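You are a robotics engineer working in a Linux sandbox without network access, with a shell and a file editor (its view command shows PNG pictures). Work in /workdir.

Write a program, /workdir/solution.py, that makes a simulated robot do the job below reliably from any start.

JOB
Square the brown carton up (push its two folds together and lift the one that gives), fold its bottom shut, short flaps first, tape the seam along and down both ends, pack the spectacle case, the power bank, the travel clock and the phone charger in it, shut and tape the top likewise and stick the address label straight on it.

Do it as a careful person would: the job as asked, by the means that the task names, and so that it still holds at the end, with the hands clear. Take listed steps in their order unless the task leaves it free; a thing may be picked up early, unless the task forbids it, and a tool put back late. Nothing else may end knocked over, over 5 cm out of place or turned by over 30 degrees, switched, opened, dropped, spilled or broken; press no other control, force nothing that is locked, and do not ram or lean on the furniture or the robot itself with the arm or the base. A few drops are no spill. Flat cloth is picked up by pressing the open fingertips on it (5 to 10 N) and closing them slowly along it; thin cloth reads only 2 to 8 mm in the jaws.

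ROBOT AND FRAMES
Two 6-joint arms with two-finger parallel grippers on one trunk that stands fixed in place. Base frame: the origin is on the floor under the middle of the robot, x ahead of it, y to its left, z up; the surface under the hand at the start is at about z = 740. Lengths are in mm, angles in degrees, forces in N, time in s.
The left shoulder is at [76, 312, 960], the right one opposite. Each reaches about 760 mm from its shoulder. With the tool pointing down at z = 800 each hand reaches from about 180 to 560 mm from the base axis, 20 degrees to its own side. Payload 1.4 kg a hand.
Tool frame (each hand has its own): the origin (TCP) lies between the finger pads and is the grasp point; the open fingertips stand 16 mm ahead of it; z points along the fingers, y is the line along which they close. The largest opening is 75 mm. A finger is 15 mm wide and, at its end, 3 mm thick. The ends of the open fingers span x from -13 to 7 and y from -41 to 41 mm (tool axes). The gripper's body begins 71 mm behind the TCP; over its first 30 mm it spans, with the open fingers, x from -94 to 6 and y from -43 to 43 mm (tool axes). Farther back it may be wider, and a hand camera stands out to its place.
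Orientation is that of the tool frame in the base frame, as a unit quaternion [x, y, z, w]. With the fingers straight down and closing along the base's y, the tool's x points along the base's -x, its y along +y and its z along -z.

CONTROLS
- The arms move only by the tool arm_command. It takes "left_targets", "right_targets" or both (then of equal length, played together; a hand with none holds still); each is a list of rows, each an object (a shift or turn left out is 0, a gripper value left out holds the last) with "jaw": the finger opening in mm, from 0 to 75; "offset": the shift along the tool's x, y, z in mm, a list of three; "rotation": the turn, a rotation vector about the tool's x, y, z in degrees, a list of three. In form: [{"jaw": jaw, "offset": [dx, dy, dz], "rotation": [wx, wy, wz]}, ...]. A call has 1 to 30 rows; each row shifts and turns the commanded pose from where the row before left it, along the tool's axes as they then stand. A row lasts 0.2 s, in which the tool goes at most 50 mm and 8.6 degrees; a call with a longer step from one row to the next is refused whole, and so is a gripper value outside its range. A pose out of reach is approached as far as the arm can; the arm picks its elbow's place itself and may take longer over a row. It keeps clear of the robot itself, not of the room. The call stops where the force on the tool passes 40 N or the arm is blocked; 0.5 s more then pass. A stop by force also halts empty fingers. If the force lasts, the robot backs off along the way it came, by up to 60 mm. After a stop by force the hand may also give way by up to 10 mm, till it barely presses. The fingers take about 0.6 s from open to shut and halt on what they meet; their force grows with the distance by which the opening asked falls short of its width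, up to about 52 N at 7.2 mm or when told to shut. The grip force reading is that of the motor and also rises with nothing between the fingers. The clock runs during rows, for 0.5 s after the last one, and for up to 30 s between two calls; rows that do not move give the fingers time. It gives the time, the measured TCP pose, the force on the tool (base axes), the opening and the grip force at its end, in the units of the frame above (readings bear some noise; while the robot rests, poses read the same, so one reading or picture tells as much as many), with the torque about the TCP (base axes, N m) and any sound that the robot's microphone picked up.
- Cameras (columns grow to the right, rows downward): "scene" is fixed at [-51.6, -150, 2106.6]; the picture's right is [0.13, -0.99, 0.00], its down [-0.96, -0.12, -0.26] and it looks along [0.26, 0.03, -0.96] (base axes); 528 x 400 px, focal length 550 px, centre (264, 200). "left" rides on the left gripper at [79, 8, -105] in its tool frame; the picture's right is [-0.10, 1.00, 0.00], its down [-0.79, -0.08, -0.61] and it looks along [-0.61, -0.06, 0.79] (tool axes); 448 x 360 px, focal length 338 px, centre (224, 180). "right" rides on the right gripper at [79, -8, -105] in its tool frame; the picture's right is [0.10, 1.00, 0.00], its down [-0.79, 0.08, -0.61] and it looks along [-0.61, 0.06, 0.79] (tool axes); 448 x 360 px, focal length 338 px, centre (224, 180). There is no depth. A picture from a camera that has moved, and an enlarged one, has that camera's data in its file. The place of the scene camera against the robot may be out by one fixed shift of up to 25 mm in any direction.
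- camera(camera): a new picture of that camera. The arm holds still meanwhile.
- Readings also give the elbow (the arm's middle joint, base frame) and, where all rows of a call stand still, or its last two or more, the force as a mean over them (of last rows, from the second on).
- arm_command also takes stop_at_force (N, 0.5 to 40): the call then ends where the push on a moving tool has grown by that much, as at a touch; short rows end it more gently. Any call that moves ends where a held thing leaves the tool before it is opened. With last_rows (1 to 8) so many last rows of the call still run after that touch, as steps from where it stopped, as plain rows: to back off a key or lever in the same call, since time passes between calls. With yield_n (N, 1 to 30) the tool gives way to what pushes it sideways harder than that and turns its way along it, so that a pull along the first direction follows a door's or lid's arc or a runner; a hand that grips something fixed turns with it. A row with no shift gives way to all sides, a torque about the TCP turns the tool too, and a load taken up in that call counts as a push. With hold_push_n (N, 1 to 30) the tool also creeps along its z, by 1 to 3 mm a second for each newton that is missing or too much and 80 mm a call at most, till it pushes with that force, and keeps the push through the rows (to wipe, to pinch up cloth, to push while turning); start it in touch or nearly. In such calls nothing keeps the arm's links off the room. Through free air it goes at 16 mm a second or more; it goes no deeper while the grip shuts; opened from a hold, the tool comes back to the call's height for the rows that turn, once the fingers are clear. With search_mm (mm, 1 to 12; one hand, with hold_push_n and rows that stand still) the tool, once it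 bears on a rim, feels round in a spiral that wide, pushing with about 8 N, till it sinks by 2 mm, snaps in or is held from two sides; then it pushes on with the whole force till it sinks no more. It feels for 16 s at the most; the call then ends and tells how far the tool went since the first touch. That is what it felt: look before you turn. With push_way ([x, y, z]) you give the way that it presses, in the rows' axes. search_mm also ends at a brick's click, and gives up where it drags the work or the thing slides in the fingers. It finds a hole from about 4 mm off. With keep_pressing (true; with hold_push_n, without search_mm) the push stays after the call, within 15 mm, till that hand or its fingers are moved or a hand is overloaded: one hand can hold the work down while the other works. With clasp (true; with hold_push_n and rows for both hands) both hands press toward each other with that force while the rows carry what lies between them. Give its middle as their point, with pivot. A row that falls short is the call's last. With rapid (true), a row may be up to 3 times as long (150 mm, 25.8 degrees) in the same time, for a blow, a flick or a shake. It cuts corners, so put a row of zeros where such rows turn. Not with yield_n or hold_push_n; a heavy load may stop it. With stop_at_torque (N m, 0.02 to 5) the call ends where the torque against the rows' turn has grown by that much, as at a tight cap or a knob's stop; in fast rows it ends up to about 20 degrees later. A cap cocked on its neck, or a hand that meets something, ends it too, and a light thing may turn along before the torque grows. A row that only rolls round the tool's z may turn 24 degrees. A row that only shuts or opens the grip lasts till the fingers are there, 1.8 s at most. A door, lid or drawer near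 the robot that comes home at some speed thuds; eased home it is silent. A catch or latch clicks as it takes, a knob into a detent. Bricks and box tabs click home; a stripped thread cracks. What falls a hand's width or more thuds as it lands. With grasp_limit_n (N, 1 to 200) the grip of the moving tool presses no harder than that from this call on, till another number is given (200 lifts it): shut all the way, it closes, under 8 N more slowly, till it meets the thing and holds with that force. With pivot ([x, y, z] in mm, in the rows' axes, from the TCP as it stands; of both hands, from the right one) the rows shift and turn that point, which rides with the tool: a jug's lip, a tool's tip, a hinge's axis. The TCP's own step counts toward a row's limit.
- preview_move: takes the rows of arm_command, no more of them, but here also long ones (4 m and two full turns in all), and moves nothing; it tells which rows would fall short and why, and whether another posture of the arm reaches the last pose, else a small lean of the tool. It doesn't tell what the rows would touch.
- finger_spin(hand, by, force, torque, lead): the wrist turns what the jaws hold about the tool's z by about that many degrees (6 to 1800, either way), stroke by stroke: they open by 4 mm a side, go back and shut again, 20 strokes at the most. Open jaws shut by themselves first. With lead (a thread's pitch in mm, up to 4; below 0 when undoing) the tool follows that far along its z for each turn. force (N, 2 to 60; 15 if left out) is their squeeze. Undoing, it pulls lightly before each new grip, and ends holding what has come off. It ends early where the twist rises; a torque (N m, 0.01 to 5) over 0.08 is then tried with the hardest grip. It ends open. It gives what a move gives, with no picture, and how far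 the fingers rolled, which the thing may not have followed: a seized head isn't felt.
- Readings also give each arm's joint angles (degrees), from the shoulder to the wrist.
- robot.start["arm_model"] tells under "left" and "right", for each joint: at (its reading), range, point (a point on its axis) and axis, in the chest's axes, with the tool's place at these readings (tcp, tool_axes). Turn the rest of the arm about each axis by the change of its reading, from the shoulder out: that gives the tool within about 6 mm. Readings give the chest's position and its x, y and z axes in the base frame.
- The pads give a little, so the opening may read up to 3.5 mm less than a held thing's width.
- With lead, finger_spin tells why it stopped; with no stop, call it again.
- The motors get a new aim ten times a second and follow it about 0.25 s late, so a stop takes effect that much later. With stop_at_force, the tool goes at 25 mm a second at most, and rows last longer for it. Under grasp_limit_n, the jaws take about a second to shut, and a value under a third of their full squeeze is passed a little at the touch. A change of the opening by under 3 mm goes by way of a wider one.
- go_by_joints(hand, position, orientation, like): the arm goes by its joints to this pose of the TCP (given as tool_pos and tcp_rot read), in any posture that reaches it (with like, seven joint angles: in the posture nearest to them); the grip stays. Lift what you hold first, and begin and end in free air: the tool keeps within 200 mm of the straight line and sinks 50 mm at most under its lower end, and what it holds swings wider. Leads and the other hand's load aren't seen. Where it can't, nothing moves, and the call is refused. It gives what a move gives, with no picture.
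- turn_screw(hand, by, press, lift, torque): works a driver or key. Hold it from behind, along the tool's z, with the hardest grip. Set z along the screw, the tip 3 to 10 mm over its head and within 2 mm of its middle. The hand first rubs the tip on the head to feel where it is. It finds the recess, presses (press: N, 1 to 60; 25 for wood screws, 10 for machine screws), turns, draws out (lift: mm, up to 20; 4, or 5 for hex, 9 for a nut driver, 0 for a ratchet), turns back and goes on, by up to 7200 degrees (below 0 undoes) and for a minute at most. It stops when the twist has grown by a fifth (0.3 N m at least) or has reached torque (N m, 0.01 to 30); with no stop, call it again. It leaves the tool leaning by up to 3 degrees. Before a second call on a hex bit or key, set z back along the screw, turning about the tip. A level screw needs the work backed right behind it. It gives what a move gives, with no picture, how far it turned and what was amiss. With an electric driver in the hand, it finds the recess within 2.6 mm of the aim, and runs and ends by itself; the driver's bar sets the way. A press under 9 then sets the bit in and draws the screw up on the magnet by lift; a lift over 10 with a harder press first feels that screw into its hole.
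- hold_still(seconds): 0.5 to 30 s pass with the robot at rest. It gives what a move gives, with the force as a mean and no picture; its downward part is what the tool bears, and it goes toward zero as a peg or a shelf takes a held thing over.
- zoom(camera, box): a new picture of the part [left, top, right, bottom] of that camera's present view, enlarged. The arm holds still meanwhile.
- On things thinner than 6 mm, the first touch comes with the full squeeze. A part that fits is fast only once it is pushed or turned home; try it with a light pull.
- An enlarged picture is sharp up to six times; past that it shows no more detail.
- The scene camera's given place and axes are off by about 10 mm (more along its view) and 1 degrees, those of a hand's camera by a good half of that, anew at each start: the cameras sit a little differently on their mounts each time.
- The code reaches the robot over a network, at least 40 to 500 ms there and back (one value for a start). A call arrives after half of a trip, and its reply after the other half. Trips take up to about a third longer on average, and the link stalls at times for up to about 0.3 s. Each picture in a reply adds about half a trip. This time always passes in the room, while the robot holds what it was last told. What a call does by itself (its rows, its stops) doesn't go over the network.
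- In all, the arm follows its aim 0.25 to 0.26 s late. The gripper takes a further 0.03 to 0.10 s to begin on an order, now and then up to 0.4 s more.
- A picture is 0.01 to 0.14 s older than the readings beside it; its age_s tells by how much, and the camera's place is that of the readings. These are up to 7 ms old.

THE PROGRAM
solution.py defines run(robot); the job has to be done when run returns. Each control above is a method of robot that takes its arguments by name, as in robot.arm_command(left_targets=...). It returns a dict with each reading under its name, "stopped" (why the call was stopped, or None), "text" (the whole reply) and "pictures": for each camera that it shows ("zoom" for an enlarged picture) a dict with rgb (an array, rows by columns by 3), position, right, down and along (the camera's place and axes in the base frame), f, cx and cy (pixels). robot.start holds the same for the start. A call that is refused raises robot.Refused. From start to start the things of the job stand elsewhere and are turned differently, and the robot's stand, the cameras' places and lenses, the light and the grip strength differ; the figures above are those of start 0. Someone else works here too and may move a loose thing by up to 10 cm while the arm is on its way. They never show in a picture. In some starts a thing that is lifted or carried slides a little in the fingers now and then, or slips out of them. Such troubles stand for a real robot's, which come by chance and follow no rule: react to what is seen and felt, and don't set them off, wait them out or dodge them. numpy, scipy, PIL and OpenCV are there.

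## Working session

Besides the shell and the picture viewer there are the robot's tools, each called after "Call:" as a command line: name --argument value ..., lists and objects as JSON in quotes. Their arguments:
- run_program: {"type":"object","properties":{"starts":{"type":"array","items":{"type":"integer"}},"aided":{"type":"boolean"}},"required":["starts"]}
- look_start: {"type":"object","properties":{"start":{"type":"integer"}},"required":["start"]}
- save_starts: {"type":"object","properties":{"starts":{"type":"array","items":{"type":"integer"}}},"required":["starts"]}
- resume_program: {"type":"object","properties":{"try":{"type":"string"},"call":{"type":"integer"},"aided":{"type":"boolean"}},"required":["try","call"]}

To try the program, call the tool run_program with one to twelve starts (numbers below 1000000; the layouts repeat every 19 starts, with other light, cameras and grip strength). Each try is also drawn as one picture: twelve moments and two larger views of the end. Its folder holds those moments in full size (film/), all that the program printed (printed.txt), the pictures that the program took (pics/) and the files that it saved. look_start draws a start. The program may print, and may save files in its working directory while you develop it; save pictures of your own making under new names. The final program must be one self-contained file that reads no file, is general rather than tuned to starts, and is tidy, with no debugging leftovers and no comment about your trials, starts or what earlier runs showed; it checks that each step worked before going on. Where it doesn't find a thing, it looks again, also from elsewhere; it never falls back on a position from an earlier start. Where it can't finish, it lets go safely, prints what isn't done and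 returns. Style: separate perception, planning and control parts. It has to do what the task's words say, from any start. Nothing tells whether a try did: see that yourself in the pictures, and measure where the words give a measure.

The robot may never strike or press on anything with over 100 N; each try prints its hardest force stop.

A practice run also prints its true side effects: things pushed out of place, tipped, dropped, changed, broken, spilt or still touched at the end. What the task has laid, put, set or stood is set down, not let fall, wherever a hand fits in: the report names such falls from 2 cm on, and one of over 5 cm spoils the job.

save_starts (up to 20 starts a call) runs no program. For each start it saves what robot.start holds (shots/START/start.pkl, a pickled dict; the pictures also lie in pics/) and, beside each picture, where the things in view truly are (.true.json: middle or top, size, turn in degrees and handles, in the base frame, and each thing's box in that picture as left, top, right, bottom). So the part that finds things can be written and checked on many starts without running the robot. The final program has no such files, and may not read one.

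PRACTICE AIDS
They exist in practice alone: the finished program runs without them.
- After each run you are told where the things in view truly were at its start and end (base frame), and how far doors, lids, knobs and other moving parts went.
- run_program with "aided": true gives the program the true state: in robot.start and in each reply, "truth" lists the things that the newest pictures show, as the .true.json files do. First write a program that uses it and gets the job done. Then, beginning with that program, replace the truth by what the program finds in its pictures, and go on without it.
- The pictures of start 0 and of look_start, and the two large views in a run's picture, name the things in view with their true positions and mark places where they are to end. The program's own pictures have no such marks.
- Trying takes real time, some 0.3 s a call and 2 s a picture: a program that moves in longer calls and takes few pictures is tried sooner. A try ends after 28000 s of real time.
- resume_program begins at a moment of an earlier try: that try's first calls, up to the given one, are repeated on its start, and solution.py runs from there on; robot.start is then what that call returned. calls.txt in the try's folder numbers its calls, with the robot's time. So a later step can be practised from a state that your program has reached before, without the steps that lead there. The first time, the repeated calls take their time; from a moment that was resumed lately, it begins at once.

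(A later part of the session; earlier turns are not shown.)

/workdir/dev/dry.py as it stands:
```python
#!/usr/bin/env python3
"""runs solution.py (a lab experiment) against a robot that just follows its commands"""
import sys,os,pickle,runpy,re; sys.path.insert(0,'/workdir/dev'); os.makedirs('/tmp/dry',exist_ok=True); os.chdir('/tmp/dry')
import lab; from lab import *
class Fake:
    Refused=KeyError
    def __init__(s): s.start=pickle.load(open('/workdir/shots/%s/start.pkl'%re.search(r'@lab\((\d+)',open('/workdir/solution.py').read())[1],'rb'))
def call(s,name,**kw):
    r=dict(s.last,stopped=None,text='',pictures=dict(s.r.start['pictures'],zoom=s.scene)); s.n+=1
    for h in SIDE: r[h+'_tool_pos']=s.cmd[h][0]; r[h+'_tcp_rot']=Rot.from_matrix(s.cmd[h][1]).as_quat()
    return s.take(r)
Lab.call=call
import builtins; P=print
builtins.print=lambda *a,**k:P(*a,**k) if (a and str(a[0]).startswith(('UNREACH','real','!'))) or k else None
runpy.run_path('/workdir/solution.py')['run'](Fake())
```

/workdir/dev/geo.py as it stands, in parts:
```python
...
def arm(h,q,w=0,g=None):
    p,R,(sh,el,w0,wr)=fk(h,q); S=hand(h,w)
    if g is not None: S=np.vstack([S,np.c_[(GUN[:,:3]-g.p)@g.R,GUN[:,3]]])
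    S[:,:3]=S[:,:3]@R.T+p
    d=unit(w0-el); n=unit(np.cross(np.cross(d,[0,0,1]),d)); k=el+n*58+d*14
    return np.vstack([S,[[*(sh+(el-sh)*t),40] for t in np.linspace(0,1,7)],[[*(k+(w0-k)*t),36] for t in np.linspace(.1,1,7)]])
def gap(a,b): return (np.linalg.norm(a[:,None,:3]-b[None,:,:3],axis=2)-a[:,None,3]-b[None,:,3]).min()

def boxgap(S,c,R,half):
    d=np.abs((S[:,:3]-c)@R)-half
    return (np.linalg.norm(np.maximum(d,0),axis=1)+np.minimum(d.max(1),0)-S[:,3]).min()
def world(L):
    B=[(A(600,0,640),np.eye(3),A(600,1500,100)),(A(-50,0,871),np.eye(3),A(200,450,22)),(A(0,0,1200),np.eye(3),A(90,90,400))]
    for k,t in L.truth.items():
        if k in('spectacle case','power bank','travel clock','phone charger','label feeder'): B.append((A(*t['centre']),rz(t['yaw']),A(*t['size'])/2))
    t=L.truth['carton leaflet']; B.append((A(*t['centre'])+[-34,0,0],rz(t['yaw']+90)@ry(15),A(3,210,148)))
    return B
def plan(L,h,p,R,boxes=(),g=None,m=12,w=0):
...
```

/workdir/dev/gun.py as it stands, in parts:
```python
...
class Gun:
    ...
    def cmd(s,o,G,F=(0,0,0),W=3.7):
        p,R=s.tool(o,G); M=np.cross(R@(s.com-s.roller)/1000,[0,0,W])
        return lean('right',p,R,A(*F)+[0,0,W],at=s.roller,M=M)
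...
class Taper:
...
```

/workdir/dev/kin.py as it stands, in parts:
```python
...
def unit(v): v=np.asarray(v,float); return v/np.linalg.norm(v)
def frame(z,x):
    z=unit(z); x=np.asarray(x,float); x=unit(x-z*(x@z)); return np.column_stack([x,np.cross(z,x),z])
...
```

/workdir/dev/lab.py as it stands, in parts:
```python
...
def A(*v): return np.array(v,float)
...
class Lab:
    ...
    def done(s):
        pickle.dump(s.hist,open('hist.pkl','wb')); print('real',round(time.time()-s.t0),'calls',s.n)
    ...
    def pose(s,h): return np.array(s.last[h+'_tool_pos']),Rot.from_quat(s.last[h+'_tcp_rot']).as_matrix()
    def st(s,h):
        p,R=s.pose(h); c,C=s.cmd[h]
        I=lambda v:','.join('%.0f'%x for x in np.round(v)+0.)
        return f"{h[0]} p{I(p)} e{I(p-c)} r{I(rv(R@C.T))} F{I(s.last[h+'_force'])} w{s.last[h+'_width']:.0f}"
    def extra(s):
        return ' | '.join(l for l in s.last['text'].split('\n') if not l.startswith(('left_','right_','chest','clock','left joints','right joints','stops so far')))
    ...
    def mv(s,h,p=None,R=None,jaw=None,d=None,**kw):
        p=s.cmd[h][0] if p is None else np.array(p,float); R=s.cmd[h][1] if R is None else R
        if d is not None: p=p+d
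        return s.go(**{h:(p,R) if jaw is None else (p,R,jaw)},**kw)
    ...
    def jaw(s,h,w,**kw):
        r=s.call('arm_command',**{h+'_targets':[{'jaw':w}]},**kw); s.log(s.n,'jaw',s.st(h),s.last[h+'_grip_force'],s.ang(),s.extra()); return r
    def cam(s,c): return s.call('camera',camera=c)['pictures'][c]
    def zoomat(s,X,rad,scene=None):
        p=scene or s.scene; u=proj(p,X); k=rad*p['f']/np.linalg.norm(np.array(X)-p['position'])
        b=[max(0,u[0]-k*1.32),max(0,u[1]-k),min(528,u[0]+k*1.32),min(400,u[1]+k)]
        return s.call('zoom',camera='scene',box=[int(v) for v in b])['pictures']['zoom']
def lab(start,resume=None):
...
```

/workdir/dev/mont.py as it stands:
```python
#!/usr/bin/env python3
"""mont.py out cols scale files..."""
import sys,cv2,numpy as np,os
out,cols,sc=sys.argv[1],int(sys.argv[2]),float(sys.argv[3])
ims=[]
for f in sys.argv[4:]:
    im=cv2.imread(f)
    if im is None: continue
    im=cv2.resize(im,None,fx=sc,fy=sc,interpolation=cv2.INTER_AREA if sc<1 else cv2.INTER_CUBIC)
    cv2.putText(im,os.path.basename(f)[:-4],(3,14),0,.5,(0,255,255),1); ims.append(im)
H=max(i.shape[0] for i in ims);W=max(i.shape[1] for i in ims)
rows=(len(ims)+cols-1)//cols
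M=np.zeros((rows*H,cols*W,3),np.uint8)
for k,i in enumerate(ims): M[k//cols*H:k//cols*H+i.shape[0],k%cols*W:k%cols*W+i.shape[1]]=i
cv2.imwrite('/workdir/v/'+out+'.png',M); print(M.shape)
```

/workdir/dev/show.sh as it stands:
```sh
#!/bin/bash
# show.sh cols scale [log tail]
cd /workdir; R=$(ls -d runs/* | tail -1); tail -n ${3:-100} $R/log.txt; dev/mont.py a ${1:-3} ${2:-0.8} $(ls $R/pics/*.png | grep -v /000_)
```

Call:
resume_program --try "041_start9" --call 220 --aided true

```text
start 9: the program ran to its end; ended at 456 s after 15 calls; force stops 0; side effects: lost label is still touched; lost gun is still touched; picture: runs/042_start9/film.png
truly, at the start (base frame, mm): spectacle case middle [219.0, 194.0, 757.0], turned 149.0 degrees; brown carton inside top [295.0, -145.0, 818.0], turned -90.0 degrees; power bank middle [363.0, 45.0, 751.0], turned 102.0 degrees; travel clock middle [380.0, 220.0, 753.0], turned 115.0 degrees; phone charger middle [497.0, 243.0, 754.0], turned 21.0 degrees; address label middle [510.0, 120.0, 815.0], turned -90.0 degrees; brown carton left bottom flap middle [255.0, -110.0, 748.0], turned to 0.0 degrees (shut 90.0, open 0.0); brown carton left wall middle [340.0, -110.0, 748.0], turned to 2.0 degrees (shut 90.0, open 0.0); brown carton front bottom flap middle [251.0, -145.0, 742.0], turned to 0.0 degrees (shut 90.0, open 0.0); brown carton left top flap middle [425.0, -110.0, 748.0], turned to 0.0 degrees (shut 90.0, open 0.0); brown carton back wall middle [340.0, -295.0, 751.0], turned to 178.0 degrees (shut 90.0, open 0.0); brown carton back bottom flap middle [251.0, -295.0, 751.0], turned to 0.0 degrees (shut 90.0, open 0.0); brown carton front top flap middle [429.0, -145.0, 742.0], turned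 to 0.0 degrees (shut 90.0, open 0.0); brown carton back top flap middle [429.0, -295.0, 751.0], turned to 0.0 degrees (shut 90.0, open 0.0); carton leaflet middle [569.0, -210.0, 883.0], turned -90.0 degrees; label feeder middle [536.0, 120.0, 777.0], turned -90.0 degrees
truly, at the end (base frame, mm): brown carton middle [349.0, -199.0, 866.0], turned -90.0 degrees; brown carton inside top [426.0, -199.0, 911.0], turned -90.0 degrees; power bank middle [362.0, 50.0, 751.0], turned 99.0 degrees; travel clock middle [380.0, 220.0, 753.0], turned 115.0 degrees; phone charger middle [497.0, 243.0, 754.0], turned 21.0 degrees; address label middle [393.0, 120.0, 862.0], turned -90.0 degrees; red tape gun middle [422.0, -572.0, 1185.0], turned -30.0 degrees; brown carton left wall middle [426.0, -86.0, 866.0], turned to 90.7 degrees (shut 90.0, open 0.0); label feeder middle [536.0, 120.0, 777.0], turned -90.0 degrees; brown carton left top flap middle [426.0, -87.0, 782.0], turned to 0.7 degrees (shut 90.0, open 0.0); brown carton left bottom flap middle [426.0, -125.0, 913.0], turned to 91.0 degrees (shut 90.0, open 0.0); brown carton front bottom flap middle [387.0, -199.0, 917.0], turned to 90.4 degrees (shut 90.0, open 0.0); brown carton front top flap middle [350.0, -199.0, 778.0], turned to 0.6 degrees (shut 90.0, open 0.0); brown carton back bottom flap middle [465.0, -197.0, 917.0], turned to 90.2 degrees (shut 90.0, open 0.0); brown carton back wall middle [503.0, -197.0, 866.0], turned to 89.3 degrees (shut 90.0, open 0.0); brown carton right bottom flap middle [426.0, -272.0, 912.0], turned to 91.7 degrees (shut 90.0, open 0.0)
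truly, parts that move: brown carton left bottom flap turns from 90 (shut) to 0 (open) degrees: 0 at the start, 0 to 91.8 on the way, 91 at the end; brown carton left wall turns from 90 (shut) to 0 (open) degrees: 2 at the start, 2 to 90.7 on the way, 90.7 at the end; brown carton front bottom flap turns from 90 (shut) to 0 (open) degrees: 0 at the start, 0 to 90.4 on the way, 90.4 at the end; brown carton left top flap turns from 90 (shut) to 0 (open) degrees: 0 at the start, 0 to 0.7 on the way, 0.7 at the end; brown carton back wall turns from 90 (shut) to 0 (open) degrees: 178 at the start, 89.3 to 178 on the way, 89.3 at the end; brown carton back bottom flap turns from 90 (shut) to 0 (open) degrees: 0 at the start, 0 to 90.3 on the way, 90.2 at the end; brown carton front top flap turns from 90 (shut) to 0 (open) degrees: 0 at the start, 0 to 0.6 on the way, 0.6 at the end; brown carton back top flap turns from 90 (shut) to 0 (open) degrees: 0 at the start, 0 to 1.3 on the way, 1.3 at the end
221 (-250, 1030, 0, (0, 0)) [  -2 -244 1037] true [   1 -232 1040] [-1 -2  0] F [ -4   7 -14] [349.0, -199.0] 
! clear 159 49 [ 48.5  31.8 143.7 -51.4 133.1 -65.1]
224 l p453,122,824 e1,2,2 r0,0,0 F-4,1,4 w40 {'centre': [510.0, 120.0, 815.0], 'size': [76.0, 114.0, 0.0], 'yaw': -90.0, 'tilt': 0, 'foot_top_z': [814.0, 816.0], 'n': 224} 
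227 l p452,121,825 e0,1,3 r1,0,0 F-6,1,4 w0 {'centre': [511.0, 120.0, 822.0], 'size': [76.0, 114.0, 0.0], 'yaw': -90.0, 'tilt': 0, 'foot_top_z': [815.0, 828.0], 'n': 227} 
229 l p434,120,827 e7,0,0 r0,0,0 F2,0,-2 w0 {'centre': [495.0, 121.0, 822.0], 'size': [76.0, 114.0, 0.0], 'yaw': -90.0, 'tilt': 11, 'foot_top_z': [814.0, 830.0], 'n': 229} 
231 l p373,120,836 e6,0,-1 r0,0,0 F2,-1,-4 w0 {'centre': [433.0, 120.0, 826.0], 'size': [76.0, 114.0, 0.0], 'yaw': -90.0, 'tilt': 11, 'foot_top_z': [814.0, 838.0], 'n': 231} 
233 l p342,122,895 e5,2,-2 r1,1,-1 F2,1,-4 w0 {'centre': [393.0, 121.0, 862.0], 'size': [76.0, 114.0, 0.0], 'yaw': -90.0, 'tilt': 37, 'foot_top_z': [830.0, 895.0], 'n': 233} 
real 21 calls 235
```

```bash
cd /workdir; dev/show.sh 4 0.7 0
```

```text
(840, 1480, 3)
```

View /workdir/v/a.png

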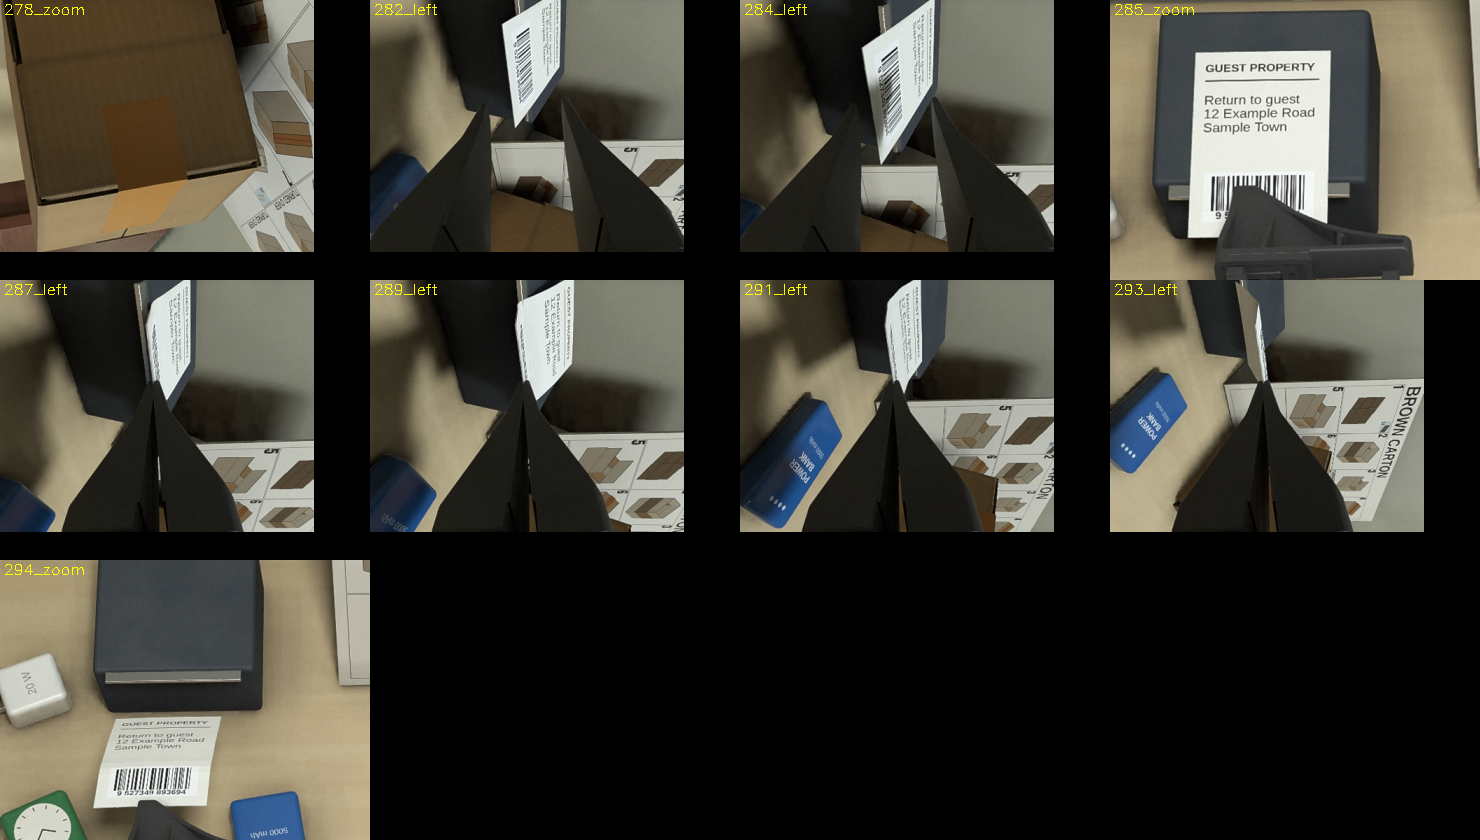

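```bash
cd /workdir; cat > solution.py <<'EOF'
import sys; sys.path.insert(0,'/workdir/dev')
from geo import *
@lab(9,('042_start9',235))
def run(L):
    T=Taper(L,(427,-291),0)
    B=[(A(426,-199,829),np.eye(3),A(79,114,89))]
    R=rz(-90)@frame((1,0,-.5),(0,1,0))
    def lab_(z=1):
        e=L.extra()
        if z: L.zoomat((410,-180,920),90)
        t=L.truth['address label']; print(L.n,L.st('left'),t['centre'],t['yaw'],t['tilt'],t['foot_top_z'],L.truth['brown carton']['centre'],e)
    L.mv('left',d=(0,0,130)); plan(L,'left',A(400,-174,1025),R,B,T.g,w=0); lab_()
    L.mv('left',(400,-174,990),step=6); lab_()
    L.mv('left',(400,-155,965),step=6); lab_(0)
    L.mv('left',(400,-146,945),step=6); lab_(0)
    L.mv('left',(400,-143,929),step=6); lab_(); L.cam('left')
    L.jaw('left',10); lab_(); L.cam('left')
    L.mv('left',d=(0,15,2),step=5); lab_(); L.cam('left')
    L.mv('left',d=(0,20,2),step=5); lab_()
    L.mv('left',d=(0,30,20),step=5); lab_(); L.cam('left')
EOF
dev/dry.py
```

```text
! clear 40 83 [  47.7   25.3   91.7    7.1   53.  -112.1]
UNREACH 254 ('left', array([400., -78., 953.]), array([  37.8,   18.7,  117.7,   -7.1,   45. , -120. ]))
real 0 calls 256
```

Call:
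resume_program --try "042_start9" --call 235 --aided true

```text
start 9: the program ran to its end; ended at 478 s after 21 calls; force stops 0; side effects: lost gun is still touched; picture: runs/043_start9/film.png
truly, at the start (base frame, mm): spectacle case middle [219.0, 194.0, 757.0], turned 149.0 degrees; brown carton inside top [295.0, -145.0, 818.0], turned -90.0 degrees; power bank middle [363.0, 45.0, 751.0], turned 102.0 degrees; travel clock middle [380.0, 220.0, 753.0], turned 115.0 degrees; phone charger middle [497.0, 243.0, 754.0], turned 21.0 degrees; address label middle [510.0, 120.0, 815.0], turned -90.0 degrees; brown carton left bottom flap middle [255.0, -110.0, 748.0], turned to 0.0 degrees (shut 90.0, open 0.0); brown carton left wall middle [340.0, -110.0, 748.0], turned to 2.0 degrees (shut 90.0, open 0.0); brown carton front bottom flap middle [251.0, -145.0, 742.0], turned to 0.0 degrees (shut 90.0, open 0.0); brown carton left top flap middle [425.0, -110.0, 748.0], turned to 0.0 degrees (shut 90.0, open 0.0); brown carton back wall middle [340.0, -295.0, 751.0], turned to 178.0 degrees (shut 90.0, open 0.0); brown carton back bottom flap middle [251.0, -295.0, 751.0], turned to 0.0 degrees (shut 90.0, open 0.0); brown carton front top flap middle [429.0, -145.0, 742.0], turned to 0.0 degrees (shut 90.0, open 0.0); brown carton back top flap middle [429.0, -295.0, 751.0], turned to 0.0 degrees (shut 90.0, open 0.0); carton leaflet middle [569.0, -210.0, 883.0], turned -90.0 degrees; label feeder middle [536.0, 120.0, 777.0], turned -90.0 degrees
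truly, at the end (base frame, mm): brown carton middle [343.0, -176.0, 866.0], turned -94.0 degrees; spectacle case middle [219.0, 194.0, 757.0], turned 149.0 degrees; brown carton inside top [420.0, -181.0, 911.0], turned -94.0 degrees; power bank middle [362.0, 50.0, 751.0], turned 99.0 degrees; travel clock middle [380.0, 220.0, 753.0], turned 115.0 degrees; phone charger middle [497.0, 243.0, 754.0], turned 21.0 degrees; address label middle [388.0, -190.0, 919.0], turned 176.0 degrees; brown carton left bottom flap middle [426.0, -107.0, 913.0], turned to 90.6 degrees (shut 90.0, open 0.0); red tape gun middle [422.0, -572.0, 1185.0], turned -31.0 degrees; brown carton front bottom flap middle [381.0, -179.0, 917.0], turned to 90.4 degrees (shut 90.0, open 0.0); brown carton left wall middle [428.0, -69.0, 866.0], turned to 90.7 degrees (shut 90.0, open 0.0); brown carton back bottom flap middle [459.0, -182.0, 917.0], turned to 90.1 degrees (shut 90.0, open 0.0); brown carton back wall middle [497.0, -185.0, 866.0], turned to 89.3 degrees (shut 90.0, open 0.0); brown carton right bottom flap middle [414.0, -254.0, 912.0], turned to 91.1 degrees (shut 90.0, open 0.0); brown carton front top flap middle [343.0, -176.0, 778.0], turned to 0.2 degrees (shut 90.0, open 0.0); brown carton right wall middle [412.0, -292.0, 866.0], turned to 90.7 degrees (shut 90.0, open 0.0)
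truly, parts that move: brown carton left bottom flap turns from 90 (shut) to 0 (open) degrees: 0 at the start, 0 to 91 on the way, 90.6 at the end; brown carton left wall turns from 90 (shut) to 0 (open) degrees: 2 at the start, 2 to 90.7 on the way, 90.7 at the end; brown carton front bottom flap turns from 90 (shut) to 0 (open) degrees: 0 at the start, 0 to 90.4 on the way, 90.4 at the end; brown carton left top flap turns from 90 (shut) to 0 (open) degrees: 0 at the start, 0 to 0.7 on the way, 0.6 at the end; brown carton back wall turns from 90 (shut) to 0 (open) degrees: 178 at the start, 89.3 to 178 on the way, 89.3 at the end; brown carton back bottom flap turns from 90 (shut) to 0 (open) degrees: 0 at the start, 0 to 90.2 on the way, 90.1 at the end; brown carton front top flap turns from 90 (shut) to 0 (open) degrees: 0 at the start, 0 to 0.6 on the way, 0.2 at the end; brown carton back top flap turns from 90 (shut) to 0 (open) degrees: 0 at the start, 0 to 1.3 on the way, 1.3 at the end
! clear 40 83 [  47.7   25.3   91.7    7.1   53.  -112.1]
238 l p400,-172,1026 e0,2,1 r1,1,0 F-1,-1,1 w0 [392.0, -230.0, 989.0] -180.0 41 [955.0, 1024.0] [349.0, -199.0, 866.0] 
240 l p402,-174,998 e2,0,8 r0,0,0 F0,-1,2 w0 [394.0, -231.0, 961.0] -180.0 40 [927.0, 996.0] [349.0, -199.0, 866.0] 
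241 l p403,-157,969 e3,-2,4 r0,0,0 F3,-4,0 w0 [395.0, -220.0, 943.0] -180.0 26 [919.0, 967.0] [349.0, -199.0, 866.0] 
242 l p403,-147,953 e3,-1,8 r0,0,0 F3,-2,1 w0 [396.0, -212.0, 935.0] -180.0 16 [919.0, 951.0] [349.0, -199.0, 866.0] 
244 l p402,-145,938 e2,-2,8 r0,0,0 F1,-2,3 w0 [394.0, -212.0, 927.0] -180.0 1 [919.0, 936.0] [349.0, -199.0, 866.0] 
247 l p402,-145,937 e2,-2,8 r0,0,0 F0,-1,3 w10 [395.0, -211.0, 925.0] -179.0 2 [919.0, 932.0] [349.0, -200.0, 866.0] 
250 l p402,-132,930 e2,-4,-1 r0,0,-1 F2,-3,0 w10 [393.0, -198.0, 921.0] 179.0 2 [919.0, 924.0] [347.0, -186.0, 866.0] 
253 l p405,-110,930 e5,-2,-3 r0,0,0 F3,-3,-1 w10 [388.0, -190.0, 919.0] 176.0 1 [919.0, 920.0] [343.0, -176.0, 866.0] 
UNREACH 254 ('left', array([400., -78., 953.]), array([  37.8,   18.7,  117.7,   -7.1,   45. , -120. ]))
255 l p403,-94,944 e3,-16,-8 r0,0,1 F6,-6,-2 w10 [388.0, -190.0, 919.0] 176.0 1 [919.0, 920.0] [343.0, -176.0, 866.0] left hand out of reach, approached as far as the arm can: row 6 (row 6: joint 6 at its end (1 is at the shoulder); short by 6.0 mm and 1.0 degrees)
real 31 calls 256
```

```bash
cd /workdir; dev/show.sh 4 0.7 0
```

```text
(840, 1480, 3)
```

View /workdir/v/a.png

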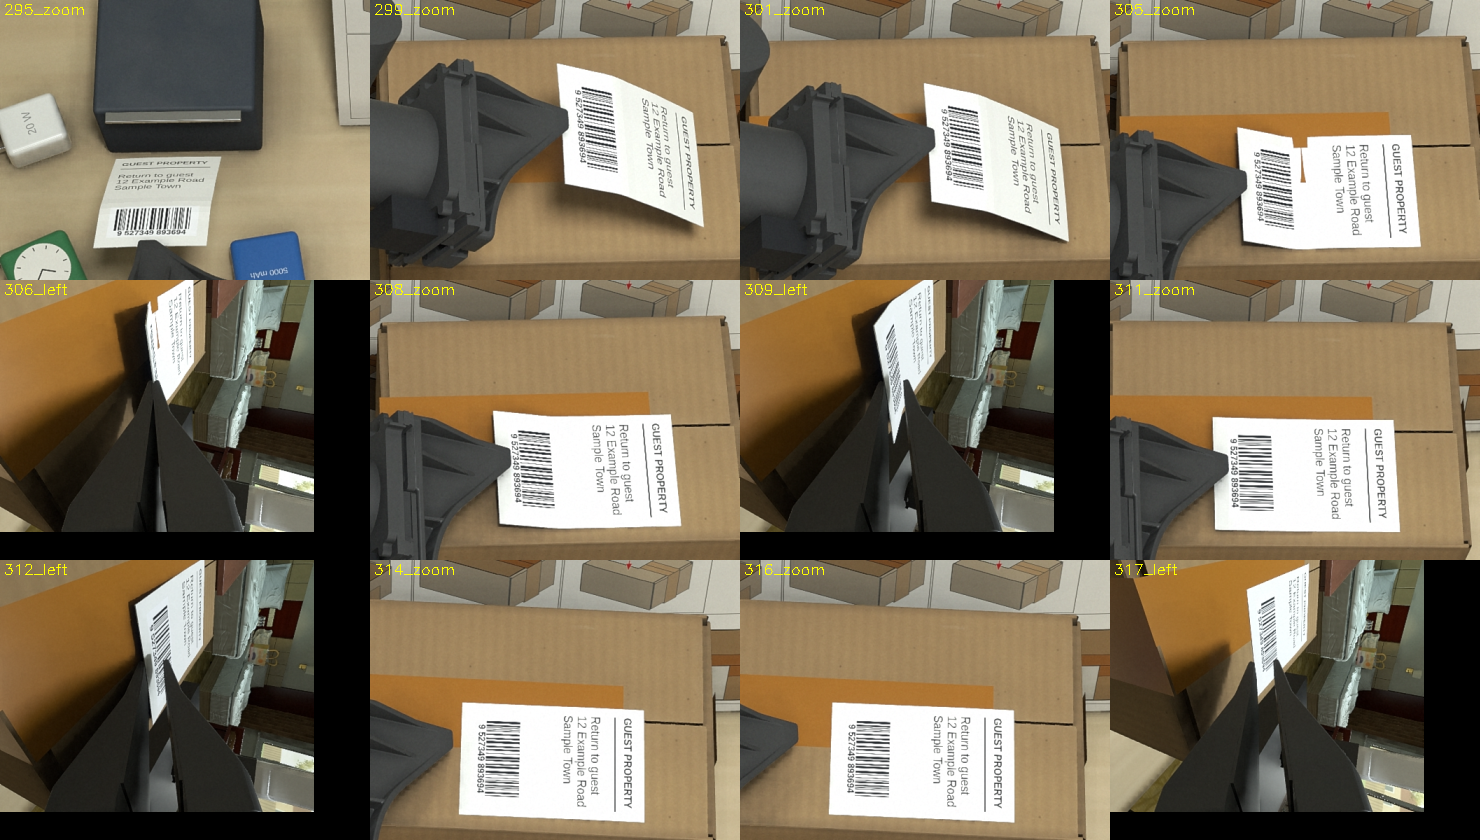

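```bash
cd /workdir
cat > solution.py <<'EOF'
import sys; sys.path.insert(0,'/workdir/dev')
from geo import *
import builtins
def run(robot):
    L=Lab(robot); rng=np.random.default_rng(1); B=[(A(600,0,700),np.eye(3),A(600,1500,150))]; D=[]
    lf=A(*L.truth['carton leaflet']['centre']); home=dict(L.cmd)
    import geo; geo.print=lambda *a:None
    for h in SIDE: L.jm(h,*fk(h,A(-35,0,85,80,90,0))[:2])
    D.append(dict(cam='scene',pic=L.cam('scene')))
    for h in SIDE:
        n=0; home=L.cmd[h]
        while n<26:
            X=lf+[-60-rng.random()*60,rng.normal()*90+40,rng.normal()*50-40]
            q=A(rng.uniform(-25,70),rng.uniform(-40,70),rng.uniform(40,150),rng.uniform(-75,80),rng.uniform(15,165),rng.uniform(-110,110))
            p,R,_=fk(h,q); c=p+R@[79,0,-105]
            if unit(X-c)@R@[-.61,0,.79]<.94 or np.linalg.norm(X-c)<250 or c[0]>lf[0]-200: continue
            S=arm(h,q,75)[:-14]
            if min(boxgap(S,*b) for b in world(L)+B)<40: continue
            o='left' if h=='right' else 'right'
            if gap(arm(h,q),arm(o,ik(o,*L.pose(o))))<50 or gap(S,arm(h,q)[-14:-7])<30: continue
            try: plan(L,h,p,R,B,w=75,m=30)
            except TypeError: continue
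            r=L.call('hold_still',seconds=.5); e=L.extra()
            D.append(dict(cam=h,pic=L.cam(h),last=dict(L.last),q=q)); n+=1
            if np.linalg.norm(L.pose(h)[0]-p)>25: print('off',h,n,L.st(h)); L.gj(h,*L.pose(h))
        plan(L,h,*home,B,w=75)
    pickle.dump((D,L.truth),open('cal.pkl','wb')); L.done()
EOF

```

```text
(no output)
```

Call:
run_program --starts '[9,2,5,12]' --aided true

```text
start 9: the program ran to its end; ended at 334 s after 167 calls; force stops 0; side effects: none; picture: runs/044_start9/film.png
truly, at the start (base frame, mm): spectacle case middle [219.0, 194.0, 757.0], turned 149.0 degrees; brown carton inside top [295.0, -145.0, 818.0], turned -90.0 degrees; power bank middle [363.0, 45.0, 751.0], turned 102.0 degrees; travel clock middle [380.0, 220.0, 753.0], turned 115.0 degrees; phone charger middle [497.0, 243.0, 754.0], turned 21.0 degrees; address label middle [510.0, 120.0, 815.0], turned -90.0 degrees; brown carton left bottom flap middle [255.0, -110.0, 748.0], turned to 0.0 degrees (shut 90.0, open 0.0); brown carton left wall middle [340.0, -110.0, 748.0], turned to 2.0 degrees (shut 90.0, open 0.0); brown carton front bottom flap middle [251.0, -145.0, 742.0], turned to 0.0 degrees (shut 90.0, open 0.0); brown carton left top flap middle [425.0, -110.0, 748.0], turned to 0.0 degrees (shut 90.0, open 0.0); brown carton back wall middle [340.0, -295.0, 751.0], turned to 178.0 degrees (shut 90.0, open 0.0); brown carton back bottom flap middle [251.0, -295.0, 751.0], turned to 0.0 degrees (shut 90.0, open 0.0); brown carton front top flap middle [429.0, -145.0, 742.0], turned to 0.0 degrees (shut 90.0, open 0.0); brown carton back top flap middle [429.0, -295.0, 751.0], turned to 0.0 degrees (shut 90.0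, open 0.0); carton leaflet middle [569.0, -210.0, 883.0], turned -90.0 degrees; label feeder middle [536.0, 120.0, 777.0], turned -90.0 degrees
truly, at the end (base frame, mm): spectacle case middle [219.0, 194.0, 757.0], turned 149.0 degrees; brown carton inside top [295.0, -145.0, 818.0], turned -90.0 degrees; power bank middle [363.0, 45.0, 751.0], turned 102.0 degrees; travel clock middle [380.0, 220.0, 753.0], turned 115.0 degrees; phone charger middle [497.0, 243.0, 754.0], turned 21.0 degrees; address label middle [510.0, 120.0, 815.0], turned -90.0 degrees; red tape gun middle [378.0, -543.0, 769.0], turned 5.0 degrees; brown carton back bottom flap middle [251.0, -295.0, 751.0], turned to 0.0 degrees (shut 90.0, open 0.0); brown carton back wall middle [340.0, -295.0, 751.0], turned to 178.0 degrees (shut 90.0, open 0.0); brown carton back top flap middle [429.0, -295.0, 751.0], turned to 0.0 degrees (shut 90.0, open 0.0); carton leaflet middle [569.0, -210.0, 883.0], turned -90.0 degrees; brown carton front bottom flap middle [251.0, -145.0, 742.0], turned to 0.0 degrees (shut 90.0, open 0.0)
truly, parts that move: brown carton left bottom flap turns from 90 (shut) to 0 (open) degrees: 0 at the start, 0 to 0 on the way, 0 at the end; brown carton left wall turns from 90 (shut) to 0 (open) degrees: 2 at the start, 2 to 2 on the way, 2 at the end; brown carton front bottom flap turns from 90 (shut) to 0 (open) degrees: 0 at the start, 0 to 0 on the way, 0 at the end; brown carton left top flap turns from 90 (shut) to 0 (open) degrees: 0 at the start, 0 to 0 on the way, 0 at the end; brown carton back wall turns from 90 (shut) to 0 (open) degrees: 178 at the start, 178 to 178 on the way, 178 at the end; brown carton back bottom flap turns from 90 (shut) to 0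 (open) degrees: 0 at the start, 0 to 0 on the way, 0 at the end; brown carton front top flap turns from 90 (shut) to 0 (open) degrees: 0 at the start, 0 to 0 on the way, 0 at the end; brown carton back top flap turns from 90 (shut) to 0 (open) degrees: 0 at the start, 0 to 0 on the way, 0 at the end
real 191 calls 167

start 2: the program crashed; ended at 0 s after 0 calls; force stops 0; side effects: none; picture: runs/044_start2/film.png
truly, at the start (base frame, mm): brown carton middle [340.0, -145.0, 742.0], turned -90.0 degrees; spectacle case middle [317.0, 196.0, 757.0], turned -174.0 degrees; brown carton inside top [295.0, -145.0, 818.0], turned -90.0 degrees; power bank middle [221.0, 102.0, 751.0], turned -84.0 degrees; travel clock middle [412.0, 9.0, 753.0], turned -96.0 degrees; phone charger middle [345.0, 87.0, 754.0], turned 76.0 degrees; address label middle [510.0, 120.0, 815.0], turned -90.0 degrees; brown carton left bottom flap middle [255.0, -110.0, 748.0], turned to 0.0 degrees (shut 90.0, open 0.0); brown carton left wall middle [340.0, -110.0, 748.0], turned to 2.0 degrees (shut 90.0, open 0.0); brown carton front bottom flap middle [251.0, -145.0, 742.0], turned to 0.0 degrees (shut 90.0, open 0.0); label feeder middle [536.0, 120.0, 777.0], turned -90.0 degrees; brown carton back bottom flap middle [251.0, -295.0, 751.0], turned to 0.0 degrees (shut 90.0, open 0.0); brown carton left top flap middle [425.0, -110.0, 748.0], turned to 0.0 degrees (shut 90.0, open 0.0); brown carton back wall middle [340.0, -295.0, 751.0], turned to 178.0 degrees (shut 90.0, open 0.0); brown carton front top flap middle [429.0, -145.0, 742.0], turned to 0.0 degrees (shut 90.0, open 0.0); brown carton right bottom flap middle [255.0, -330.0, 744.0], turned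 to -0.0 degrees (shut 90.0, open 0.0)
truly, at the end (base frame, mm): brown carton middle [340.0, -145.0, 742.0], turned -90.0 degrees; spectacle case middle [317.0, 196.0, 757.0], turned -174.0 degrees; brown carton inside top [295.0, -145.0, 818.0], turned -90.0 degrees; power bank middle [221.0, 102.0, 751.0], turned -84.0 degrees; travel clock middle [412.0, 9.0, 753.0], turned -96.0 degrees; phone charger middle [345.0, 87.0, 754.0], turned 76.0 degrees; address label middle [510.0, 120.0, 815.0], turned -90.0 degrees; brown carton left bottom flap middle [255.0, -110.0, 748.0], turned to 0.0 degrees (shut 90.0, open 0.0); brown carton left wall middle [340.0, -110.0, 748.0], turned to 2.0 degrees (shut 90.0, open 0.0); brown carton front bottom flap middle [251.0, -145.0, 742.0], turned to 0.0 degrees (shut 90.0, open 0.0); label feeder middle [536.0, 120.0, 777.0], turned -90.0 degrees; brown carton back bottom flap middle [251.0, -295.0, 751.0], turned to 0.0 degrees (shut 90.0, open 0.0); brown carton left top flap middle [425.0, -110.0, 748.0], turned to 0.0 degrees (shut 90.0, open 0.0); brown carton back wall middle [340.0, -295.0, 751.0], turned to 178.0 degrees (shut 90.0, open 0.0); brown carton front top flap middle [429.0, -145.0, 742.0], turned to 0.0 degrees (shut 90.0, open 0.0); brown carton right bottom flap middle [255.0, -330.0, 744.0], turned to -0.0 degrees (shut 90.0, open 0.0)
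truly, parts that move: brown carton left bottom flap turns from 90 (shut) to 0 (open) degrees: 0 at the start, 0 to 0 on the way, 0 at the end; brown carton left wall turns from 90 (shut) to 0 (open) degrees: 2 at the start, 2 to 2 on the way, 2 at the end; brown carton front bottom flap turns from 90 (shut) to 0 (open) degrees: 0 at the start, 0 to 0 on the way, 0 at the end; brown carton back bottom flap turns from 90 (shut) to 0 (open) degrees: 0 at the start, 0 to 0 on the way, 0 at the end; brown carton left top flap turns from 90 (shut) to 0 (open) degrees: 0 at the start, 0 to 0 on the way, 0 at the end; brown carton back wall turns from 90 (shut) to 0 (open) degrees: 178 at the start, 178 to 178 on the way, 178 at the end; brown carton front top flap turns from 90 (shut) to 0 (open) degrees: 0 at the start, 0 to 0 on the way, 0 at the end; brown carton right bottom flap turns from 90 (shut) to 0 (open) degrees: -0 at the start, -0 to -0 on the way, -0 at the end
Traceback (most recent call last):
  File "solution.py", line 6, in run
    lf=A(*L.truth['carton leaflet']['centre']); home=dict(L.cmd)
          ~~~~~~~^^^^^^^^^^^^^^^^^^
KeyError: 'carton leaflet'

start 5: the program crashed; ended at 0 s after 0 calls; force stops 0; side effects: none; picture: runs/044_start5/film.png
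truly, at the start (base frame, mm): spectacle case middle [461.0, 238.0, 757.0], turned -118.0 degrees; brown carton inside top [375.0, -224.0, 818.0], turned -105.0 degrees; power bank middle [452.0, 32.0, 751.0], turned -114.0 degrees; travel clock middle [332.0, 158.0, 753.0], turned 22.0 degrees; phone charger middle [466.0, 133.0, 754.0], turned -9.0 degrees; address label middle [606.0, 150.0, 815.0], turned -81.0 degrees; brown carton left bottom flap middle [345.0, -180.0, 748.0], turned to 0.0 degrees (shut 90.0, open 0.0); brown carton front bottom flap middle [332.0, -212.0, 742.0], turned to 0.0 degrees (shut 90.0, open 0.0); brown carton left wall middle [427.0, -202.0, 748.0], turned to 2.0 degrees (shut 90.0, open 0.0); brown carton back bottom flap middle [292.0, -357.0, 751.0], turned to 0.0 degrees (shut 90.0, open 0.0); brown carton back wall middle [378.0, -381.0, 751.0], turned to 178.0 degrees (shut 90.0, open 0.0); brown carton right bottom flap middle [286.0, -392.0, 744.0], turned to -0.0 degrees (shut 90.0, open 0.0); brown carton left top flap middle [509.0, -225.0, 748.0], turned to 0.0 degrees (shut 90.0, open 0.0); brown carton front top flap middle [503.0, -260.0, 742.0], turned to 0.0 degrees (shut 90.0, open 0.0); brown carton right wall middle [368.0, -415.0, 744.0], turned to 2.0 degrees (shut 90.0, open 0.0); brown carton back top flap middle [463.0, -404.0, 751.0], turned to 0.0 degrees (shut 90.0, open 0.0)
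truly, at the end (base frame, mm): spectacle case middle [461.0, 238.0, 757.0], turned -118.0 degrees; brown carton inside top [375.0, -224.0, 818.0], turned -105.0 degrees; power bank middle [452.0, 32.0, 751.0], turned -114.0 degrees; travel clock middle [332.0, 158.0, 753.0], turned 22.0 degrees; phone charger middle [466.0, 133.0, 754.0], turned -9.0 degrees; address label middle [606.0, 150.0, 815.0], turned -81.0 degrees; brown carton left bottom flap middle [345.0, -180.0, 748.0], turned to 0.0 degrees (shut 90.0, open 0.0); brown carton front bottom flap middle [332.0, -212.0, 742.0], turned to 0.0 degrees (shut 90.0, open 0.0); brown carton left wall middle [427.0, -202.0, 748.0], turned to 2.0 degrees (shut 90.0, open 0.0); brown carton back bottom flap middle [292.0, -357.0, 751.0], turned to 0.0 degrees (shut 90.0, open 0.0); brown carton back wall middle [378.0, -381.0, 751.0], turned to 178.0 degrees (shut 90.0, open 0.0); brown carton right bottom flap middle [286.0, -392.0, 744.0], turned to -0.0 degrees (shut 90.0, open 0.0); brown carton left top flap middle [509.0, -225.0, 748.0], turned to 0.0 degrees (shut 90.0, open 0.0); brown carton front top flap middle [503.0, -260.0, 742.0], turned to 0.0 degrees (shut 90.0, open 0.0); brown carton right wall middle [368.0, -415.0, 744.0], turned to 2.0 degrees (shut 90.0, open 0.0); brown carton back top flap middle [463.0, -404.0, 751.0], turned to 0.0 degrees (shut 90.0, open 0.0)
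truly, parts that move: brown carton left bottom flap turns from 90 (shut) to 0 (open) degrees: 0 at the start, 0 to 0 on the way, 0 at the end; brown carton front bottom flap turns from 90 (shut) to 0 (open) degrees: 0 at the start, 0 to 0 on the way, 0 at the end; brown carton left wall turns from 90 (shut) to 0 (open) degrees: 2 at the start, 2 to 2 on the way, 2 at the end; brown carton back bottom flap turns from 90 (shut) to 0 (open) degrees: 0 at the start, 0 to 0 on the way, 0 at the end; brown carton back wall turns from 90 (shut) to 0 (open) degrees: 178 at the start, 178 to 178 on the way, 178 at the end; brown carton right bottom flap turns from 90 (shut) to 0 (open) degrees: -0 at the start, -0 to -0 on the way, -0 at the end; brown carton left top flap turns from 90 (shut) to 0 (open) degrees: 0 at the start, 0 to 0 on the way, 0 at the end; brown carton front top flap turns from 90 (shut) to 0 (open) degrees: 0 at the start, 0 to 0 on the way, 0 at the end
Traceback (most recent call last):
  File "solution.py", line 6, in run
    lf=A(*L.truth['carton leaflet']['centre']); home=dict(L.cmd)
          ~~~~~~~^^^^^^^^^^^^^^^^^^
KeyError: 'carton leaflet'

start 12: the program ran to its end; ended at 319 s after 166 calls; force stops 0; side effects: none; picture: runs/044_start12/film.png
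truly, at the start (base frame, mm): brown carton middle [490.0, -195.0, 742.0], turned -90.0 degrees; spectacle case middle [369.0, 173.0, 757.0], turned 14.0 degrees; brown carton inside top [445.0, -195.0, 818.0], turned -90.0 degrees; power bank middle [445.0, 24.0, 751.0], turned 100.0 degrees; travel clock middle [546.0, 218.0, 753.0], turned -15.0 degrees; phone charger middle [571.0, 114.0, 754.0], turned 31.0 degrees; address label middle [660.0, 70.0, 815.0], turned -90.0 degrees; brown carton left bottom flap middle [405.0, -160.0, 748.0], turned to 0.0 degrees (shut 90.0, open 0.0); brown carton front bottom flap middle [401.0, -195.0, 742.0], turned to 0.0 degrees (shut 90.0, open 0.0); brown carton left wall middle [490.0, -160.0, 748.0], turned to 2.0 degrees (shut 90.0, open 0.0); brown carton back bottom flap middle [401.0, -345.0, 751.0], turned to 0.0 degrees (shut 90.0, open 0.0); brown carton back wall middle [490.0, -345.0, 751.0], turned to 178.0 degrees (shut 90.0, open 0.0); brown carton left top flap middle [575.0, -160.0, 748.0], turned to 0.0 degrees (shut 90.0, open 0.0); brown carton front top flap middle [579.0, -195.0, 742.0], turned to 0.0 degrees (shut 90.0, open 0.0); brown carton back top flap middle [579.0, -345.0, 751.0], turned to 0.0 degrees (shut 90.0, open 0.0); carton leaflet middle [718.0, -260.0, 883.0], turned -90.0 degrees
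truly, at the end (base frame, mm): spectacle case middle [369.0, 173.0, 757.0], turned 14.0 degrees; brown carton inside top [445.0, -195.0, 818.0], turned -90.0 degrees; power bank middle [445.0, 24.0, 751.0], turned 100.0 degrees; travel clock middle [546.0, 218.0, 753.0], turned -15.0 degrees; phone charger middle [571.0, 114.0, 754.0], turned 31.0 degrees; address label middle [660.0, 70.0, 815.0], turned -90.0 degrees; brown carton back bottom flap middle [401.0, -345.0, 751.0], turned to 0.0 degrees (shut 90.0, open 0.0); brown carton back wall middle [490.0, -345.0, 751.0], turned to 178.0 degrees (shut 90.0, open 0.0); red tape gun middle [528.0, -593.0, 769.0], turned 5.0 degrees; brown carton front bottom flap middle [401.0, -195.0, 742.0], turned to 0.0 degrees (shut 90.0, open 0.0); brown carton back top flap middle [579.0, -345.0, 751.0], turned to 0.0 degrees (shut 90.0, open 0.0); brown carton left bottom flap middle [405.0, -160.0, 748.0], turned to 0.0 degrees (shut 90.0, open 0.0)
truly, parts that move: brown carton left bottom flap turns from 90 (shut) to 0 (open) degrees: 0 at the start, 0 to 0 on the way, 0 at the end; brown carton front bottom flap turns from 90 (shut) to 0 (open) degrees: 0 at the start, 0 to 0 on the way, 0 at the end; brown carton left wall turns from 90 (shut) to 0 (open) degrees: 2 at the start, 2 to 2 on the way, 2 at the end; brown carton back bottom flap turns from 90 (shut) to 0 (open) degrees: 0 at the start, 0 to 0 on the way, 0 at the end; brown carton back wall turns from 90 (shut) to 0 (open) degrees: 178 at the start, 178 to 178 on the way, 178 at the end; brown carton left top flap turns from 90 (shut) to 0 (open) degrees: 0 at the start, 0 to 0 on the way, 0 at the end; brown carton front top flap turns from 90 (shut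) to 0 (open) degrees: 0 at the start, 0 to 0 on the way, 0 at the end; brown carton back top flap turns from 90 (shut) to 0 (open) degrees: 0 at the start, 0 to 0 on the way, 0 at the end
real 182 calls 166
```

```bash
cd /workdir; ls -l --time-style=full-iso runs/044_start9/cal.pkl runs/044_start12/cal.pkl; dev/mont.py a 8 0.4 $(ls runs/044_start12/pics/*_{left,right}.png | grep -v /000_ | awk 'NR%2==0' | head -24)
```

```text
-rw-r--r-- 1 agent agent 25915138 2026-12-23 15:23:52.106444762 +0000 runs/044_start12/cal.pkl
-rw-r--r-- 1 agent agent 25915712 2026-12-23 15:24:00.722445174 +0000 runs/044_start9/cal.pkl
(432, 1432, 3)
```

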